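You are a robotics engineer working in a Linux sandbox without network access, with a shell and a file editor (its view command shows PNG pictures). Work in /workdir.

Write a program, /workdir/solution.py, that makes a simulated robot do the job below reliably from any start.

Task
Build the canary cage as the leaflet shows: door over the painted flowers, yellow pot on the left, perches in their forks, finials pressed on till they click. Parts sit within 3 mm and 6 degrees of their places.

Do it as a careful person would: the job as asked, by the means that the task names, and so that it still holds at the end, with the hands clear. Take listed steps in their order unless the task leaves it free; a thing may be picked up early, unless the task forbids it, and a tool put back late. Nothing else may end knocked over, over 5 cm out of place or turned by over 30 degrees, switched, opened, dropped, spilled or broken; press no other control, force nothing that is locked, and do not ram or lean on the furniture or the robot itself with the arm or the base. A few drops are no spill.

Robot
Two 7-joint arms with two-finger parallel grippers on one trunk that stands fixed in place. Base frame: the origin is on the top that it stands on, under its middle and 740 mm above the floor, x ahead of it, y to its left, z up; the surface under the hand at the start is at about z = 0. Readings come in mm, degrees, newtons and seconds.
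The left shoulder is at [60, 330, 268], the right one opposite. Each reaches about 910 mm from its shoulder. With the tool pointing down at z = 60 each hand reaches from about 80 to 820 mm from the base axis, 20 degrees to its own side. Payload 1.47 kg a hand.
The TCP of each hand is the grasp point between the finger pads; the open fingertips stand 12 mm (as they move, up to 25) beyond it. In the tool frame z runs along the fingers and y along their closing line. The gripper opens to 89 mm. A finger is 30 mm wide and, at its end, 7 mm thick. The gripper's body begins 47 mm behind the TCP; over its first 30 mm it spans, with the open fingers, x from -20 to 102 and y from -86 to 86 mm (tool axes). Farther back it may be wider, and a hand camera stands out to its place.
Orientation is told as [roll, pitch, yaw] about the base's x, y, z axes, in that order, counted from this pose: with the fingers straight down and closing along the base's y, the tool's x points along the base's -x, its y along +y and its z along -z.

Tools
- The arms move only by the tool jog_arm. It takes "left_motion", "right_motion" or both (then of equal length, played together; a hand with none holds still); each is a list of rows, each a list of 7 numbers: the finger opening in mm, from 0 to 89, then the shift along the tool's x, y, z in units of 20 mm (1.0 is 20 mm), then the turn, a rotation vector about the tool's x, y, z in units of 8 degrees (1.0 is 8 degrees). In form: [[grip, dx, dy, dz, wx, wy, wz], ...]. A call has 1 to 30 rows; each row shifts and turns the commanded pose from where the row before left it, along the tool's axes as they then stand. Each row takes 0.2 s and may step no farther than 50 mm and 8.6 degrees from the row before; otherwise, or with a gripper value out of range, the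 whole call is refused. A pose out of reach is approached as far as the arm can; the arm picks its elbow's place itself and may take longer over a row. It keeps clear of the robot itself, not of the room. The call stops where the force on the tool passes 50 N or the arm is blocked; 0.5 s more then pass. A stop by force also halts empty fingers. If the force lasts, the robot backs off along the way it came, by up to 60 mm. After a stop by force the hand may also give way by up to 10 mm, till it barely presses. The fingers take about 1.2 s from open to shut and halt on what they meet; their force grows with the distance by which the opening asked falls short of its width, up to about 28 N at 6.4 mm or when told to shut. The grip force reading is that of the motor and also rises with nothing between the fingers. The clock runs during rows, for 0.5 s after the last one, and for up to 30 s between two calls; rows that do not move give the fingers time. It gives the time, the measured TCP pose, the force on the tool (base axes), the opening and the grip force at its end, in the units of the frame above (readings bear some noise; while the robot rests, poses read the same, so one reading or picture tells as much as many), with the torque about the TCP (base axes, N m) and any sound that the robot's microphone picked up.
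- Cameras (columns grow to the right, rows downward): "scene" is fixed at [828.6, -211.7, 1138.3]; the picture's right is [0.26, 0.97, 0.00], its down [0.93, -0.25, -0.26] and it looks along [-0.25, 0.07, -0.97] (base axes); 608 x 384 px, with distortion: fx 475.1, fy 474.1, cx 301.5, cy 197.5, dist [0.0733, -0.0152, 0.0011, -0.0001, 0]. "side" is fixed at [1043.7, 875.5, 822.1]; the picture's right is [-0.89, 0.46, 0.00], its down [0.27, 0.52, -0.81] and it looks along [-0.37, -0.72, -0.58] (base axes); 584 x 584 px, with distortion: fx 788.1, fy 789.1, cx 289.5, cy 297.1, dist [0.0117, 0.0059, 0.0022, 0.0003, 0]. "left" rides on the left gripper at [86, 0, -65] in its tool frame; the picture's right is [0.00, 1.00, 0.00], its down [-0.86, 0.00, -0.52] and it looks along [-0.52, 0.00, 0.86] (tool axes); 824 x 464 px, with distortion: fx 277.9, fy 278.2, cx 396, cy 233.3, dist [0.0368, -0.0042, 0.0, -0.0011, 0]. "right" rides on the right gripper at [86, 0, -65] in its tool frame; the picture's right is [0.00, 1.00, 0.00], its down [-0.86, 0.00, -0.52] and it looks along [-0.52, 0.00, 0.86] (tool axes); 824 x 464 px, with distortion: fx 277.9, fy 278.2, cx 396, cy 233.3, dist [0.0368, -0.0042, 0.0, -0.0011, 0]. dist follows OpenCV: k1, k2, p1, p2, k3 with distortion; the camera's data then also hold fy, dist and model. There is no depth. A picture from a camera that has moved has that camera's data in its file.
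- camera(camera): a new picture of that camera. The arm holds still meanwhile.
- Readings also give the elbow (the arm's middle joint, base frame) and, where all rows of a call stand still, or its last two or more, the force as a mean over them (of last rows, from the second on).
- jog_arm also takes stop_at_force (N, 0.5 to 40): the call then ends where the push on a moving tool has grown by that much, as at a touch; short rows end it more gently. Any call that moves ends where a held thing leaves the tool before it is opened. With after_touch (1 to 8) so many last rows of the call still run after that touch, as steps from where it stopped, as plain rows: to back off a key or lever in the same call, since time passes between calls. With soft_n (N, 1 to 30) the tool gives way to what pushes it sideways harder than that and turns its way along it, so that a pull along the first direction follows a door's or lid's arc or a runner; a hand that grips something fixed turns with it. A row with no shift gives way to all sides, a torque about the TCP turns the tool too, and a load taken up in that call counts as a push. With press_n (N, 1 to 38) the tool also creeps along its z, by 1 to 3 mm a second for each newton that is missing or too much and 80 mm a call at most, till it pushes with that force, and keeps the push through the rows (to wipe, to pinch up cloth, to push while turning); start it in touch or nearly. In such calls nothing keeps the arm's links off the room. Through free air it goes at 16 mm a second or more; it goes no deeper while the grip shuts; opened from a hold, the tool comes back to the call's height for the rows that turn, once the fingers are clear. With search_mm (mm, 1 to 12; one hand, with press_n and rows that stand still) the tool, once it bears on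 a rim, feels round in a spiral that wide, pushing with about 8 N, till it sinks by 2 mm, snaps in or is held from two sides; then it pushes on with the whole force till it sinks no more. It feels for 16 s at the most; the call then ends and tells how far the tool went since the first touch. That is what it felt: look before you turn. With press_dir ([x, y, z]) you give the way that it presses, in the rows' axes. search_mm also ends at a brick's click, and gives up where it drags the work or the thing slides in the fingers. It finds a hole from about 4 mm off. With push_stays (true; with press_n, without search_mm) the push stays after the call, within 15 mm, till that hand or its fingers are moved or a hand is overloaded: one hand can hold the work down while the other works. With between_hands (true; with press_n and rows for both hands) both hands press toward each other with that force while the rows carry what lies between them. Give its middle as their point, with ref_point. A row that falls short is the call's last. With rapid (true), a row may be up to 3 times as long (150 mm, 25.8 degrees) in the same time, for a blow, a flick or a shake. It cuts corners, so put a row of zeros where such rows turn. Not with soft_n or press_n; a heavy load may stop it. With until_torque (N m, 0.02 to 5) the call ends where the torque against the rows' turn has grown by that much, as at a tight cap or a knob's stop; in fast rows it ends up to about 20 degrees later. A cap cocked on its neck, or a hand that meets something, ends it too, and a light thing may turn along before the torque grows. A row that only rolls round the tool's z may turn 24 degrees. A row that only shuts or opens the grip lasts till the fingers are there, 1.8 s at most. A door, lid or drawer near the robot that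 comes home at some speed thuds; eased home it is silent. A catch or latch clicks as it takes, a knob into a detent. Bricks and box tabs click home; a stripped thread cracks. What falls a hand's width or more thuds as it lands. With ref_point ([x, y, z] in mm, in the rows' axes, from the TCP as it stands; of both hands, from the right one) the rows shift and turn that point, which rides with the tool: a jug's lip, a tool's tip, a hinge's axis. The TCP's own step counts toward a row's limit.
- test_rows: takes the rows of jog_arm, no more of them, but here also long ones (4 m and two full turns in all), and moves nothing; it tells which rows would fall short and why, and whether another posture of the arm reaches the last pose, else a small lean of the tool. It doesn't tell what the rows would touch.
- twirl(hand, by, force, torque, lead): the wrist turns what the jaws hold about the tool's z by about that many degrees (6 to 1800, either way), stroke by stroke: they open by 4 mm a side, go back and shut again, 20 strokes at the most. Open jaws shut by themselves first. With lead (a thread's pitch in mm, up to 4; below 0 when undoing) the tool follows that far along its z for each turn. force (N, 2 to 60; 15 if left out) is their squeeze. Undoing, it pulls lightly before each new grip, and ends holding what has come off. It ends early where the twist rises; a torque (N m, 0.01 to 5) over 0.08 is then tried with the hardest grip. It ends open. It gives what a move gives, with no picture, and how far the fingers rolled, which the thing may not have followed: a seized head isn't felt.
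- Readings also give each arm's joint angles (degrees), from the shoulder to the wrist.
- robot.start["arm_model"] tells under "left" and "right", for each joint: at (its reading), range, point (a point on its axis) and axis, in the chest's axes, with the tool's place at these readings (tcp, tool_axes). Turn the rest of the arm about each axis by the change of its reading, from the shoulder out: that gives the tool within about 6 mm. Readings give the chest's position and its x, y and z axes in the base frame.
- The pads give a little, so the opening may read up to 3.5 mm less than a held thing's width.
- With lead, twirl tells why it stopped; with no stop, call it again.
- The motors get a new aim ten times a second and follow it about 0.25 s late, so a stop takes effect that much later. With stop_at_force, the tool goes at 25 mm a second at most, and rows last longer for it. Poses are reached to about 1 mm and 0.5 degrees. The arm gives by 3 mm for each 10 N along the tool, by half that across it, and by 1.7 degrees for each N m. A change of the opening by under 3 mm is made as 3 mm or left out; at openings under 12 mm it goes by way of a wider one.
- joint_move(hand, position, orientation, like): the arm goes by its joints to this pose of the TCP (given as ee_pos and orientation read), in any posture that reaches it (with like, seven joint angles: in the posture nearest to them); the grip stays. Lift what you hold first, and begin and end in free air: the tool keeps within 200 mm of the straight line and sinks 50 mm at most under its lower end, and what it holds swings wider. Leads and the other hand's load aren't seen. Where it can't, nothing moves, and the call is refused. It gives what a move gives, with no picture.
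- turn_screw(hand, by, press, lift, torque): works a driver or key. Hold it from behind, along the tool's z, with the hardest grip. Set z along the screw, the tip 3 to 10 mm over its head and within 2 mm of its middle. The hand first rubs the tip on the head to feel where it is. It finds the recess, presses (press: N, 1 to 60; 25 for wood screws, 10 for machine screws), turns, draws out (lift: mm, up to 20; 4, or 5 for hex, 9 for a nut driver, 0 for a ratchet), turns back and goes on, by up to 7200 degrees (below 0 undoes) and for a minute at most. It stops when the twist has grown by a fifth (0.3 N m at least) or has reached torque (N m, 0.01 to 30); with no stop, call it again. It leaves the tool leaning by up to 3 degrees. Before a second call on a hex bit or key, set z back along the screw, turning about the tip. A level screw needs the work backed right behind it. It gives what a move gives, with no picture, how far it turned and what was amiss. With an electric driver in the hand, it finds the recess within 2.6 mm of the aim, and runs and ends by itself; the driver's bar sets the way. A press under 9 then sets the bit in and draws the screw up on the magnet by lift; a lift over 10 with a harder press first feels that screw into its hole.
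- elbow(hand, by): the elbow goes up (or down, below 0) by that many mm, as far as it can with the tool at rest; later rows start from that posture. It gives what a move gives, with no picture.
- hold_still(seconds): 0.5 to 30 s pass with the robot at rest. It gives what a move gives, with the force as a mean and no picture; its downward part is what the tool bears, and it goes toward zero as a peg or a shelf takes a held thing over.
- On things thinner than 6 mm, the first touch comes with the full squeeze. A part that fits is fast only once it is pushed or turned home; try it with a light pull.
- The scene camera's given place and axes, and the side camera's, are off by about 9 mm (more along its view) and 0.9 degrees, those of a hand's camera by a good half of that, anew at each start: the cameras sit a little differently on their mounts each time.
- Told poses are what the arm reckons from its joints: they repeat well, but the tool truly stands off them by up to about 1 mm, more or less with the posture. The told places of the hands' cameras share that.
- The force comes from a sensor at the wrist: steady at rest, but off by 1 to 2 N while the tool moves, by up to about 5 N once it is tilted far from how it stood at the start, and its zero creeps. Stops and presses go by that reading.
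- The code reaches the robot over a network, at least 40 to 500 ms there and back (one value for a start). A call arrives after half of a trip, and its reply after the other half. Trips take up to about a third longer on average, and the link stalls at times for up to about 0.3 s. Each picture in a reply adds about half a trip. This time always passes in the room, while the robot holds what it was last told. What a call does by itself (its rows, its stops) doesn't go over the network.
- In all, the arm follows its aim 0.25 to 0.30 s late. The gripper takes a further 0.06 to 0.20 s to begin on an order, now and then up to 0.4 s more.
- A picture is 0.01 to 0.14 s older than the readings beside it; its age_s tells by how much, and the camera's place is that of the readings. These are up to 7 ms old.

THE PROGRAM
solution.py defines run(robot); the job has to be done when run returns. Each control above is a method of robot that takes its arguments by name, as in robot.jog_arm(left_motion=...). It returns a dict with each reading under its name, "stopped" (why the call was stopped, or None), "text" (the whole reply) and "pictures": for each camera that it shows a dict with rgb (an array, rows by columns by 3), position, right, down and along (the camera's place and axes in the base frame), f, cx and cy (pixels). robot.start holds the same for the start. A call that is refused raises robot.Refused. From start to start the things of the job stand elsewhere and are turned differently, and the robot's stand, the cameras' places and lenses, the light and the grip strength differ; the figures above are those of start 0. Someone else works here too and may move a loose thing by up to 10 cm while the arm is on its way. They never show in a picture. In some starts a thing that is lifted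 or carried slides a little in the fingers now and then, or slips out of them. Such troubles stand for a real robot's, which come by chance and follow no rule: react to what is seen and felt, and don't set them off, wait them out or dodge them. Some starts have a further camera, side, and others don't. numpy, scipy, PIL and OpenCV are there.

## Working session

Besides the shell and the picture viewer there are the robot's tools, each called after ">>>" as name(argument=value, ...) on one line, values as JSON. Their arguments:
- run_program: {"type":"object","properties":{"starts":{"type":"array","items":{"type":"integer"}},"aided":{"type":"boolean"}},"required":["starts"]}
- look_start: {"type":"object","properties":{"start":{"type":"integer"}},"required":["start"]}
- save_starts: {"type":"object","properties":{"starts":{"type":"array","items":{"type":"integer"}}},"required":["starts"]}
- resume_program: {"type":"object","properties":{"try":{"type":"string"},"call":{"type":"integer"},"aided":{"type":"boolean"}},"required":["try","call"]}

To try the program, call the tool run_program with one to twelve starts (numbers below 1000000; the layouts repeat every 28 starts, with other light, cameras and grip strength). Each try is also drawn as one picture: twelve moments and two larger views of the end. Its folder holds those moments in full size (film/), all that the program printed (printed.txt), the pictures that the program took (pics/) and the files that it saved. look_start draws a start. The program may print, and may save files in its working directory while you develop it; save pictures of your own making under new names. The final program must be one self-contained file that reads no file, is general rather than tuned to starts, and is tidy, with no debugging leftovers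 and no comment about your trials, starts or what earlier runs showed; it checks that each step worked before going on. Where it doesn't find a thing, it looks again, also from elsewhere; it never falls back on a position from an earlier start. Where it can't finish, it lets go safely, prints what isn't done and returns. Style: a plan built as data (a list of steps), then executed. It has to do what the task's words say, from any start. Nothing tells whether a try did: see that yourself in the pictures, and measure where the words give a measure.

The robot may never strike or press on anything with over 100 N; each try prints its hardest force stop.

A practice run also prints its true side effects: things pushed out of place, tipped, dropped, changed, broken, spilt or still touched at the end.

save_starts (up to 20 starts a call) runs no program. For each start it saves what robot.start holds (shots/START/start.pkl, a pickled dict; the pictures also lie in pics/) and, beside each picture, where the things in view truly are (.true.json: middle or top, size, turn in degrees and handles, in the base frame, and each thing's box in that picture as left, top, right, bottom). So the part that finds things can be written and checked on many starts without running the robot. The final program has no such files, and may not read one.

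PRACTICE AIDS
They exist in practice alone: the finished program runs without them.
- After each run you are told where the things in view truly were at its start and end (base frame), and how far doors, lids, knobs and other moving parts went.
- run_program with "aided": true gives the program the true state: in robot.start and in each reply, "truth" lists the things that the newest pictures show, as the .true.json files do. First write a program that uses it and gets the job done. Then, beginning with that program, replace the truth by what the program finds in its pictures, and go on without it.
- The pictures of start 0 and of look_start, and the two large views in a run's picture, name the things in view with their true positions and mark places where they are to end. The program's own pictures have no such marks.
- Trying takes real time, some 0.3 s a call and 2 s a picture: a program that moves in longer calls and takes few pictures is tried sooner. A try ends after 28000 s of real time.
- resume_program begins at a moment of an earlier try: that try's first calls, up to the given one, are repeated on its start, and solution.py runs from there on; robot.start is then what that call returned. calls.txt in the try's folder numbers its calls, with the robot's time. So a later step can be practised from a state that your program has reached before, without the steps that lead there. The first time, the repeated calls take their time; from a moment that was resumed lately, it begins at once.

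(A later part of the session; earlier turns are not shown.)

```bash
cd /workdir; wc -l src/*.py; cat build.sh; grep PEEK runs/035_start73/log.txt | cut -c1-260
```

```text
   615 src/a_models.py
   471 src/b_vision.py
   281 src/c_arm.py
   273 src/d_plan.py
   293 src/e_look.py
   510 src/f_work.py
  2443 total
#!/bin/bash
# usage: build.sh final | build.sh dev [last step] | build.sh resume RUNDIR STEP [last step]
cd /workdir
cat src/*.py > solution.py
if [ "$1" = dev ]; then cat dev/z_log.py >> solution.py; echo "_RESUME=None;_LAST=${2:-None};_OVERLAYS=${OV:-1};_DROPS=${DROPS:-dict()};_SKIP=${SKIP:-()}" >> solution.py; fi
if [ "$1" = resume ]; then cat dev/z_log.py >> solution.py; python -c "
import pickle,sys
b=open('runs/$2/st/$3.pkl','rb').read();print('_RESUME=',b,';_LAST=${4:-None};_OVERLAYS=1;_DROPS=${DROPS:-dict()};_SKIP=${SKIP:-()}');print('resume at call',pickle.loads(b)['n'],file=sys.stderr)" >> solution.py; fi
python -c "exec(open('/workdir/solution.py').read().replace(\"open('log.txt', 'w')\",'None').replace(\"open('fits.pkl', 'wb')\",'None'))"
 PEEK move3 stop0 457 [404.4 194.1] [('corner', [600.0, -268.0, 102.0], 95.0, 0), ('corner', [580.0, -59.0, 102.0], -175.0, 0), ('back p', [586.0, -166.0, 254.0], 95.0, 3)]
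 PEEK move3 stop0 465 [401.8 189.1] [('corner', [600.0, -268.0, 102.0], 95.0, 0), ('corner', [580.0, -59.0, 102.0], -175.0, 0), ('back p', [586.0, -166.0, 254.0], 95.0, 3)]
 PEEK move4 stop1 474 [401.6 194.2] [('corner', [600.0, -268.0, 102.0], 96.0, 0), ('corner', [580.0, -59.0, 102.0], -175.0, 0), ('back p', [586.0, -167.0, 250.0], 95.0, 3)]
 PEEK move4 stop1 482 [403.5 188.3] [('corner', [600.0, -268.0, 102.0], 95.0, 0), ('corner', [580.0, -59.0, 102.0], -175.0, 0), ('back p', [586.0, -167.0, 250.0], 95.0, 3)]
 PEEK move5 stop0 492 [404.1 193.7] [('corner', [600.0, -268.0, 102.0], 95.0, 0), ('corner', [580.0, -59.0, 102.0], -175.0, 0), ('back p', [583.0, -166.0, 254.0], 95.0, 3)]
 PEEK move5 stop0 500 [403.2 188.1] [('corner', [600.0, -268.0, 102.0], 95.0, 0), ('corner', [580.0, -59.0, 102.0], -175.0, 0), ('back p', [583.0, -167.0, 254.0], 95.0, 3)]
 PEEK move6 stop0 511 [404.2 194.2] [('corner', [600.0, -268.0, 102.0], 96.0, 0), ('corner', [580.0, -59.0, 102.0], -175.0, 0), ('back p', [583.0, -166.0, 244.0], 95.0, 3)]
 PEEK move6 stop0 519 [401.2 188.4] [('corner', [600.0, -268.0, 102.0], 96.0, 0), ('corner', [580.0, -59.0, 102.0], -175.0, 0), ('back p', [583.0, -166.0, 244.0], 95.0, 3)]
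 PEEK move7 stop0 529 [406.3 193. ] [('corner', [600.0, -268.0, 102.0], 96.0, 0), ('corner', [580.0, -59.0, 102.0], -175.0, 0), ('back p', [584.0, -168.0, 243.0], 95.0, 3)]
 PEEK move7 stop0 537 [402.6 189.6] [('corner', [600.0, -269.0, 102.0], 96.0, 0), ('corner', [580.0, -59.0, 102.0], -175.0, 0), ('back p', [584.0, -169.0, 243.0], 95.0, 3)]
 PEEK swayed 547 [402.3 189.4] [('corner', [599.0, -268.0, 102.0], 95.0, 0), ('corner', [580.0, -59.0, 102.0], -175.0, 0), ('back p', [583.0, -164.0, 176.0], 95.0, 0)]
 PEEK swayed 554 [402.7 190.1] [('corner', [599.0, -268.0, 102.0], 95.0, 0), ('corner', [580.0, -59.0, 102.0], -175.0, 0), ('back p', [583.0, -164.0, 176.0], 95.0, 0)]
 PEEK down 562 [403.1 188.8] [('corner', [599.0, -268.0, 102.0], 96.0, 0), ('corner', [580.0, -59.0, 102.0], -175.0, 0), ('back p', [582.0, -163.0, 110.0], 95.0, 0)]
 PEEK down 570 [400.6 193.6] [('corner', [599.0, -268.0, 102.0], 96.0, 0), ('corner', [580.0, -59.0, 102.0], -175.0, 0), ('back p', [582.0, -163.0, 110.0], 95.0, 0)]
 PEEK up 579 [402.2 192.3] [('corner', [599.0, -268.0, 102.0], 95.0, 0), ('corner', [579.0, -59.0, 102.0], -175.0, 0), ('back p', [583.0, -162.0, 272.0], 95.0, 0)]
 PEEK up 587 [400.4 191.2] [('corner', [599.0, -268.0, 102.0], 95.0, 0), ('corner', [579.0, -59.0, 102.0], -175.0, 0), ('back p', [583.0, -162.0, 272.0], 95.0, 0)]
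```

```bash
cd /workdir; cat src/f_work.py
```

```text
# ------------------------------------------------------------------------------------ building

GRAZE = 3.0             # N, at which a part is taken to have met a rim
BUMP = 4.5              # N, at which a part is taken to have run into something
TOUCH = 6.0             # N, at which other guarded moves end
SLIDES = (1, 1, 1, 1, 1, 1), (2, 1, 6, 1, 5, 1), (8, 1, 10, 2, 25, 2)      # multiples of a part's play
PRESSES = 24.0, 38.0, 38.0, 38.0        # N, tried in turn on a finial
# Places at which an opening is felt for, round the one at which it was seen.
FEELERS = 1.4 * np.array([(0, 0), (0, 1), (0, -1), (1, 0), (-1, 0), (1, 1), (1, -1), (-1, 1),
                          (-1, -1), (0, 2), (0, -2), (2, 0), (-2, 0)])


class Builder(Room):
    """Takes the parts and fits them into the cage."""

    def measure_cage(self, views):
        """Measures the base again; tells whether it may still be where it was."""
        found = self.measure(self.base, views, (3, 3, 0.7, 0.2, 0.2, 1), [self.base.pose])
        if found.count > 40 and found.support > SEEN:
            self.base.pose = found.pose
        return found.count <= 40 or found.support > SEEN

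    def measure_load(self, arm, view):
        """Measures how the part sits in the fingers: as they took it, unless it has clearly slid."""
        part, before = arm.load, arm.pose @ arm.gripped
        best, *others = [
            fit([view], part.model, before, self.screens(part), np.multiply(part.model.play, slide), arm.pads)
            for slide in SLIDES[:1 if part.model.sheet else None]]
        slid = False
        for found in others:
            needed = max(best.support + 0.05 + 3 / (best.count + 1), SEEN + 0.03)
            if found.support > needed and found.count > 0.8 * best.count:
                best, slid = found, True
        if best.support > SEEN - part.model.faint - 0.08 and best.count > 20:
            part.pose = nearest_twin(part.model, best.pose, before)
            arm.gripped = part.local if slid else arm.gripped

    def look_across(self, arm, watcher, by_cage):
        """Lets the free hand look at the face of a held panel, which tells how far that has slid.

        With `by_cage`, the cage in the same picture makes up for how the two arms disagree.
        """
        part, model, pads, views = arm.load, arm.load.model, arm.pads, []
        x, z, pivot = grid(range(-72, 73, 4), range(-20, 29, 4), range(-90, 91, 3)).T
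        holds = pads @ shift(x, 0, z) @ turn(Y, pivot) @ inv(pads) @ part.pose
        points = apply(part.pose, model.marks[0][2])
        for view in self.tour(watcher, points, (270, 330, 400), 3, [part], 20, 35, part.pose[:3, Y]):
            views, seen = self.masked(part, [view]), np.eye(4)
            if by_cage:
                cage = self.measure(self.base, [view], (2, 2, 1.5, 0.3, 0.3, 0.5), [self.base.pose])
                if cage.support > SEEN and cage.count > 150:
                    seen = cage.pose @ inv(self.base.pose)
            starts = (part.pose, 2), (part.pose, 7), (holds[likeness(views, model, holds).argmax()], 4)
            found = best_of(views, model, [
                fit([view], model, seen @ pose, self.screens(part), (d, 1, d, 0.6, d, 0.6), seen @ pads)
                for pose, d in starts])
            if found.support > SEEN + 0.03 and found.count > 60:
                slide = as_six(inv(seen @ pads) @ found.pose @ inv(part.pose) @ pads)
                part.pose = pads @ nudge(slide * (1, 0, 1, 0, 1, 0)) @ inv(pads) @ part.pose
                arm.gripped = part.local
                return
        if views:
            raise Trouble(f'it is not to be seen how the {part.name} sits in the fingers')

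    def look_again(self, arm, part, hold):
        """Measures a part that the open hand is near; gives the tool's pose for gripping it."""
        sway = 200 / part.model.size
        if part.holder is self.board:
            spread, frame = IN_RACK, part.pose
        else:
            spread, frame = (3, 3, 3, sway, sway, sway) if self.waiting else (3, 3, 0.7, 0.5, 0.5, sway), None
        found = fit([arm.look()], part.model, part.pose, self.screens(part), spread, frame)
        if found.support < SEEN - part.model.faint:
            raise Trouble(f'the {part.name} is not where it was')
        part.pose = nearest_twin(part.model, found.pose, part.pose)
        return part.pose @ hold

    def seize(self, part, leg):
        """Grips a part, looking at it again from close by and with the fingers round it."""
        arm, grasp = leg.arm, leg.grasp
        hold = inv(part.pose) @ leg.source @ grasp.tool
        arm.grip(min(grasp.opening, arm.opening))
        self.move(arm, part.pose @ hold @ shift(z=-BACK_OFF))
        arm.grip(grasp.opening)
        tool = self.look_again(arm, part, hold)
        arm.glide(tool @ shift(z=-BACK_OFF))
        try:
            if not grasp.steady:
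                arm.glide(tool @ shift(z=-22), 5, TOUCH)
                tool = self.look_again(arm, part, hold)
                arm.glide(tool @ shift(z=-22))
            if arm.glide(tool @ shift(z=-9), 5, TOUCH) or arm.glide(tool, 2, TOUCH):
                if norm((tool - arm.pose)[:3, 3]) > 3:
                    raise Trouble(f'the fingers met something on the way to the {part.name}')
                arm.glide(arm.pose @ shift(z=-2))
            off = inv(arm.pose) @ self.look_again(arm, part, hold)
            if norm(off[:3, 3]) > 5:
                raise Trouble(f'the {part.name} has moved')
            arm.grip(grasp.width - 8)
            if abs(arm.width - grasp.width) > min(3, grasp.width / 2):
                raise Trouble(f'the fingers did not get hold of the {part.name}')
        except Trouble:
            arm.grip(grasp.opening)
            arm.glide(tool @ shift(z=-BACK_OFF))
            raise
        leg.source = arm.pose @ shift(off[X, 3], 0, off[Z, 3]) @ inv(grasp.tool)
        part.put(leg.source, arm)
        arm.load, arm.held, arm.gripped = part, arm.width, part.local

    def take(self, part, leg):
        """Grips a part and lifts it; a panel that leans on something is first tipped clear of that."""
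        self.seize(part, leg)
        normal = part.pose[:3, Y] * np.sign(part.pose[Z, Y])
        if part.model.sheet and 0.12 < normal[Z] < 0.9:
            skin = apply(part.pose, part.model.skin)
            foot, axis = shift(*skin[skin[:, Z].argmin()]), unit(np.cross((0, 0, 1), normal))
            with suppress(NoWay):
                leg.arm.carry(shift(z=3) @ foot @ nudge(np.r_[0, 0, 0, 6 * axis]) @ inv(foot) @ part.pose, 3, TOUCH)
        leg.arm.glide(shift(z=part.model.lift) @ leg.arm.aim, 8)

    def hand_over(self, part, leg):
        """Holds a part out in mid air, where the other hand takes it with a better grasp."""
        giver = leg.arm
        self.move(giver, leg.goal @ inv(part.local))
        with self.held_out(giver) as taker:
            for _ in range(3):
                if part.model.sheet:
                    self.look_across(giver, taker, False)
                else:
                    self.measure_load(giver, giver.look())
                leg.relay.source = part.pose
                with suppress(Trouble):
                    self.seize(part, leg.relay)
                if taker.load is part or not giver.holding:
                    break
            if taker.load is not part:
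                raise Trouble(f'the {taker.side} hand could not take the {part.name} over')
            self.waiting, giver.load, leg.relay.source = taker, None, None
            giver.grip(leg.grasp.opening)
            giver.glide(giver.aim @ shift(z=-BACK_OFF), 8)

    def let_go(self, arm, opening):
        """Opens the fingers and draws them back."""
        arm.load.put(arm.load.pose)
        arm.load = None
        arm.grip(opening)
        with suppress(NoWay):
            arm.glide(arm.aim @ shift(z=-BACK_OFF), 12)

    def aim(self, arm, seat, goal):
        """Brings the part over its seat, by pictures that show both; False if that went amiss."""
        part = arm.load

        def over():
            return shift(z=seat.hover) @ nearest_twin(part.model, seat.pose, goal)

        def seen():
            view = arm.look()
            self.measure_load(arm, view)
            return not seat.final or self.measure_cage([view])

        asides = shift(*np.dot(seat.asides, unit((goal @ inv(part.local))[:3, :2].T * (1, 1, 0))).T)
        strains = arm.strain_at(asides @ over() @ inv(part.local)) + np.arange(len(asides)) / 2
        aside = asides[strains.argmin()] if np.isfinite(strains).any() else np.eye(4)
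        self.move(arm, arm.above(aside @ over() @ inv(part.local), SAG))
        if part.model.sheet:
            if not seen():
                return False
            with self.held_out(arm) as watcher:
                self.look_across(arm, watcher, seat.final)
        for _ in range(3):
            if arm.carry(aside @ over(), 5, BUMP):
                arm.rise(arm.pose[Z, 3] + 20)
                seen()
                return False
            if not seen():
                return False
            if displacement(part.model, aside @ over(), part.pose) < 4:
                break
        return not arm.carry(over(), 5, BUMP)

    def enter(self, arm, seat, goal):
        """Feels for the opening of a seat; gives the goal that the part went toward, or None."""
        for offset in FEELERS @ levelled(goal)[:3, :2].T:
            home = shift(*offset) @ goal
            if arm.carry(shift(z=seat.depth + 4) @ home, 5, TOUCH):
                break
            arm.carry(shift(z=max(seat.depth - 10, seat.short - 2)) @ home, 1.2, GRAZE)
            if height_over(arm.load, goal) < seat.entered:
                return home
        return None

    def thread(self, arm, seat, goal):
        """Starts a panel in its grooves; gives the goal that it then goes toward, or None.

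        It goes in aslant, one corner after the other.  Each corner keeps well clear of the bottom
        of its groove; the post that already holds the first one has play enough for that.  Then it
        sways on its way down, so that an end which rides on the lip of a groove drops into that.
        """
        length = 2 * arm.load.model.solids[0].half[X]

        def held(frame, along, first, second):
            """The panel's pose for an offset along it and the y and z of its corners."""
            (y, z), (yaw, pitch) = np.add(first, second) / 2, np.degrees(np.subtract(first, second) / length)
            slant = shift(along, y, seat.depth + z) @ turn(Z, yaw) @ turn(Y, -pitch)
            return frame @ slant @ inv(frame) @ goal

        def goes_in(above, below):
            if arm.carry(above, 4, TOUCH):
                return False
            free = arm.read('contact_force')[Z]
            return not arm.carry(below, 1.0, GRAZE) and arm.read('contact_force')[Z] < free + GRAZE / 2

        frame = min(goal @ HALF_TURN, key=lambda frame: arm.strain_at(
            held(frame, 0, (0, 4), (0, 16)) @ inv(arm.load.local)))
        feelers = FEELERS[FEELERS[:, X] >= 0]
        for back, y in feelers:
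            start = -1.7 - back
            if goes_in(held(frame, start, (y, 4), (y, 16)), held(frame, start, (y, -6), (y, 6))):
                break
        else:
            return None
        for ahead, side in feelers + (start + 3.4, y):
            if goes_in(held(frame, ahead, (y, -6), (side, 4)), held(frame, ahead, (y, -6), (side, -6))):
                home = held(frame, (start + ahead) / 2, (y, -seat.depth), (side, -seat.depth))
                arm.carry(shift(z=seat.depth - 8) @ home)
                sway = 2.5 * np.sin(np.linspace(0, 2 * np.pi, 15))[:, None] * frame[:3, Y]
                way = shift(*sway[:, :2].T, seat.depth - np.linspace(12, 68, 15)) @ home
                return None if arm.follow(way @ inv(arm.load.local), stop_at_force=TOUCH) else home
        return None

    def lower(self, arm, seat):
        """Lowers the part onto its seat; tells whether it went in."""
        part = arm.load
        home = goal = nearest_twin(part.model, seat.pose, part.pose)
        self.link.clicked = False
        if seat.depth:
            home = (self.thread if seat.grooved else self.enter)(arm, seat, goal)
            if home is None:
                return False
        if height_over(part, goal) > seat.short + 9:
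            arm.carry(shift(z=seat.short + 6) @ home, 4, TOUCH if seat.grooved else 2 * TOUCH)
        if height_over(part, goal) > seat.short + 1:
            arm.carry(shift(z=seat.short - 2) @ home, 1.5, TOUCH)
        if seat.depth and not seat.grooved:
            self.measure_load(arm, arm.look())
        return not seat.depth or height_over(part, goal) < min(seat.short + 5, seat.entered)

    def press(self, seat):
        """Presses a finial home with the shut fingertips, till it clicks."""
        finial = min(self.fitted('finial'), key=lambda part: norm((part.pose - seat.pose)[:3, 3]))
        forces = list(PRESSES)
        for arm, tool in plan_pushes(self.arms, seat.pose, self.obstacles(finial))[:8]:
            arm.grip(0)
            try:
                self.move(arm, shift(z=20) @ tool)
            except NoWay:
                continue
            arm.glide(shift(z=-5) @ tool, 2, TOUCH)
            # Under load the arm gives outward as well as upward, so it has to push a little inward.
            way = unit(0.3 * unit((arm.shoulder - tool[:3, 3]) * (1, 1, 0)) - (0, 0, 1))
            arm.follow([arm.aim] * 12, press_n=forces.pop(0), press_dir=(way @ tool[:3, :3]).tolist())
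            arm.glide(shift(*-45 * way) @ arm.aim, 8)
            if self.link.clicked:
                return
            if not forces:
                break
        raise Trouble('a finial does not click')

    def put(self, part, leg):
        """Carries the part to its seat, fits it there and lets go."""
        arm, seat = leg.arm, leg.seat
        for _ in range(4):
            if not self.aim(arm, seat, nearest_twin(part.model, seat.pose, leg.goal)):
                self.find_again(self.base)
                continue
            above = arm.aim
            if self.lower(arm, seat):
                part.pose = nearest_twin(part.model, seat.pose, part.pose)
                return self.let_go(arm, leg.grasp.opening)
            arm.glide(above, 8)
        raise Trouble(f'the {part.name} does not go in')

    def sits_right(self, part, seat, views):
        """Whether the pictures show a part at its place in the cage; if so, it rides on the base."""
        if not self.measure_cage(views):
            self.find_again(self.base)
            return False
        goal = nearest_twin(part.model, seat.pose, part.pose)
        found = fit(views, part.model, goal, self.screens(part), (2, 2, 1.5, 2, 2, 2))
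        middles = apply(np.array([goal, found.pose]), part.model.middle[None])[:, 0]
        right = (found.support > SEEN - part.model.faint and norm(middles[0] - middles[1]) < 2.5
                 and norm(as_six(inv(goal) @ nearest_twin(part.model, found.pose, goal))[3:]) < 4)
        part.put(goal if right else part.pose, self.base if right else None)
        return right

    def verify(self, part, seat):
        """Looks at a part's place from two sides."""
        middle = apply(seat.pose, part.model.middle[None])
        reach = max(170, 1.1 * part.model.size) * np.array([1, 1.3, 1.6])
        views = list(self.tour(self.nearest_arm(middle[0]), middle, reach, 2, [part]))
        return bool(views) and self.sits_right(part, seat, views)

    def set_down(self, arm):
        """Lowers what a hand holds onto a bare place, and lets go."""
        part = arm.load
        with suppress(Slipped):
            for spot in apply(self.board.pose, np.c_[REST_SPOTS, np.zeros(len(REST_SPOTS))]):
                with suppress(NoWay):
                    self.move(arm, shift(*(spot - part.middle)[:2], 2 * BASE_TOP - part.bottom) @ arm.pose)
                    break
            arm.glide(shift(z=-part.bottom) @ arm.aim, 4, GRAZE)
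        self.let_go(arm, arm.held + 14)

    def recover(self, part, leg):
        """Gets the hand free after a mishap: a part that it still holds goes back where it was."""
        arm = leg.arm
        if arm.load is not None and arm.holding and leg.source is not None:
            back = Seat(self.board, inv(self.board.pose) @ leg.source,
                        part.model.lift - 16, part.model.lift + 5, final=False)
            with suppress(Trouble):
                self.put(part, Leg(arm, leg.grasp, part.pose, back, leg.source, 0.0))
        if arm.load is not None:
            if arm.holding:
                self.set_down(arm)
            else:
                self.let_go(arm, leg.grasp.opening)
            part.lose()
            arm.rise(300)

    def stand_down(self):
        """Sets down whatever a hand holds, and takes the hands away."""
        for arm in self.arms:
            with suppress(Trouble):
                if arm.load is not None:
                    self.set_down(arm)
            with suppress(Trouble):
                self.park(arm)

    def fitted(self, kind):
        return [part for name, part in self.parts.items()
                if name.startswith(kind) and part.holder is self.base]

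    def spare(self, kind):
        return [part for name, part in self.parts.items()
                if name.startswith(kind) and part.holder is not self.base]

    def effort(self, part, seat, solids=None):
        solids = self.obstacles(part) if solids is None else solids
        leg = part.known and plan_leg(self.arms, part, seat, self.board, solids)
        return leg.cost if leg else np.inf

    def choose(self, kind, seat):
        """Of the parts of a kind that are still to be fitted, the one that is easiest to bring."""
        spare = self.spare(kind)
        if len(spare) == 1:
            return spare[0]
        return min(spare, key=lambda part: (self.effort(part, seat), part.known))

    def way_for_base(self, panels):
        """The short slide of the base, if any, after which the panels are easiest to fit."""
        base, start = self.base, self.base.pose
        tall = self.fence + self.parts['leaflet'].solids()

        def effort(way):
            base.pose = shift(*way) @ start
            efforts = [min(self.effort(part, seat, tall) for part in self.spare(kind)) for kind, seat in panels]
            base.pose = start
            return max(efforts) + norm(way) / 50

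        if effort(np.zeros(3)) < 2 * LEG_COST:
            return np.zeros(3)
        inward = unit((self.nearest_arm(base.middle).shoulder - base.middle) * (1, 1, 0))
        ways = [length * turn(Z, angle)[:3, :3] @ inward for length, angle in grid((25, 42), (0, -30, 30))]
        others, skin = self.obstacles(base), apply(start, base.model.skin)
        return min([np.zeros(3)] + [way for way in ways if distance_to(others, skin + way).min() > 8], key=effort)

    def roll_out(self, part):
        """Rolls a part that the fingers can't get round away from what it lies against."""
        arm, tool, way = plan_roll(self.arms, part, self.obstacles(part))
        arm.grip(ROLL_OPENING)
        self.move(arm, shift(z=30) @ tool)
        tool = self.look_again(arm, part, inv(part.pose) @ tool)
        arm.glide(shift(z=8) @ tool, 5, TOUCH)
        arm.glide(shift(z=-5) @ tool, 1.5, GRAZE)
        path = between(arm.aim, shift(*way) @ arm.aim, 3, 5)
        arm.follow([arm.aim] * 3 + list(path), press_n=TOUCH, press_dir=(-tool[Z, :3]).tolist())
        arm.glide(shift(z=30) @ arm.aim, 5)
        part.pose = shift(*way) @ part.pose

    def draw_base_near(self, panels):
        """Slides the base a little toward the robot if the hands can't reach over its far side."""
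        base, arm, way = self.base, self.nearest_arm(self.base.middle), self.way_for_base(panels)
        goal, grasps = shift(*way) @ base.pose, base.model.grasps
        for _ in range(3):
            way = (goal - base.pose)[:3, 3] * (1, 1, 0)
            if norm(way) < 8:
                return
            costs = stances(arm, base.model, base.pose, grasps, 0, self.obstacles(base))[:, 0]
            costs -= [3 * unit(way) @ unit(base.pose[:3, :3] @ grasp.tool[:3, 3]) for grasp in grasps]
            grasp = grasps[costs.argmin()]
            with suppress(Trouble):
                self.take(base, Leg(arm, grasp, base.pose, None, goal, 0.0))
                arm.glide(shift(*way) @ arm.aim, 3, 4 * TOUCH)
            if arm.load is base:
                self.let_go(arm, grasp.opening)
            self.find_again(base)

    def fit_part(self, kind, seat):
        """Brings one part to its seat, setting it down on the way where it needs another grasp."""
        part, guesses, trouble = self.choose(kind, seat), [], None
        for _ in range(10):
            leg = None
            try:
                if part.holder is not self.board or guesses:
                    self.locate(part, [*guesses, seat.pose])
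                    if displacement(part.model, seat.pose, part.pose) < 6 and self.verify(part, seat):
                        return
                guesses = [part.pose]
                leg = plan_leg(self.arms, part, seat, self.board, self.obstacles(part))
                if leg is None:
                    other = self.choose(kind, seat)
                    if np.isinf(self.effort(other, seat)):
                        self.roll_out(part)
                    else:
                        part, guesses = other, []
                    continue
                self.take(part, leg)
                while leg.relay:
                    self.hand_over(part, leg)
                    leg = leg.relay
                self.put(part, leg)
                if leg.seat.final and (self.sits_right(part, seat, [leg.arm.look()])
                                       or self.verify(part, seat)):
                    return
            except Lost:
                raise
            except Trouble as error:
                trouble = error
                if leg is not None:
                    self.recover(part, leg)
                if leg is not None and part.holder is self.board:
                    self.find_again(self.board)
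        raise trouble or Trouble(f'the {kind} does not sit right')


def height_over(part, goal):
    """How far the part is above its goal, where that is most."""
    points = part.model.spheres[:, :3]
    return (apply(nearest_twin(part.model, part.pose, goal), points) - apply(goal, points))[:, Z].max()


def displacement(model, pose, other):
    """How far the farthest point of a part is moved from one pose to the other."""
    points = model.spheres[:, :3]
    return norm(apply(pose, points) - apply(nearest_twin(model, other, pose), points)).max()


# ------------------------------------------------------------------------------------- the job

def make_plan(builder):
    """The job as a list of steps: what each brings about, its action and the action's arguments."""
    def seat(*details):
        return Seat(builder.base, *details)

    def fit_step(kind, place):
        return f'{kind} fitted', builder.fit_part, (kind, place)

    def finial_steps(socket):
        place = seat(shift(*socket, ROOF_TOP + 1.5), 10.5, 25, 5)
        return [('finial put on', builder.fit_part, ('finial', place)),
                ('finial pressed home', builder.press, (place,))]

    panels = [(kind, seat(flat(x, y, BASE_TOP, yaw), 141, 168, 0, ((-30, 0), (0, 25), (0, -25)), True))
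              for kind, x, y, yaw in (('back panel', 0, 70, 180), ('end panel', -105, 0, 90),
                                      ('end panel', 105, 0, 90), ('door panel', 0, -70, 0))]
    return [
        ('arms out of the view', builder.raise_arms, ()),
        ('base and kit found', builder.find_big_things, ()),
        ('cameras calibrated', builder.calibrate_cameras, ()),
        ('front of the base found', builder.find_front, ()),
        ('kit board surveyed', builder.survey, (builder.board, ['yellow pot', 'blue pot'])),
        ('mat surveyed', builder.survey, (builder.mat, ['roof', 'tray', *FINIALS])),
        ('base within reach', builder.draw_base_near, (panels,)),
        fit_step('tray', seat(shift(z=24), 10, 25, 6.5)),
        fit_step('yellow pot', seat(shift(-55, 0, TRAY_FLOOR), 9, 24)),
        fit_step('blue pot', seat(shift(55, 0, TRAY_FLOOR), 9, 24)),
        *[fit_step('post', seat(flat(*SOCKETS[i], 10, 90 * i), 24, 38)) for i in range(4)],
        *[fit_step(*panel) for panel in panels],
        *[fit_step('perch', seat(flat(x, 0, 109, 90) @ turn(Y, -90), 8, 88)) for x in (-44, 44)],
        fit_step('roof', seat(shift(z=POST_TOP), 19, 34, 0, ((0, 70), (0, -70)))),
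        ('finials found', builder.survey, (builder.mat, FINIALS)),
        *[step for socket in SOCKETS for step in finial_steps(socket)],
        ('hands clear', builder.park, builder.arms),
    ]


def run(robot):
    builder = Builder(robot)
    plan = make_plan(builder)
    for index, (_, action, arguments) in enumerate(plan):
        try:
            action(*arguments)
        except Trouble as trouble:
            builder.stand_down()
            print(f'Stopped: {trouble}.  Not done:', ', '.join(step[0] for step in plan[index:]))
            return
    print('The cage is built.')
```

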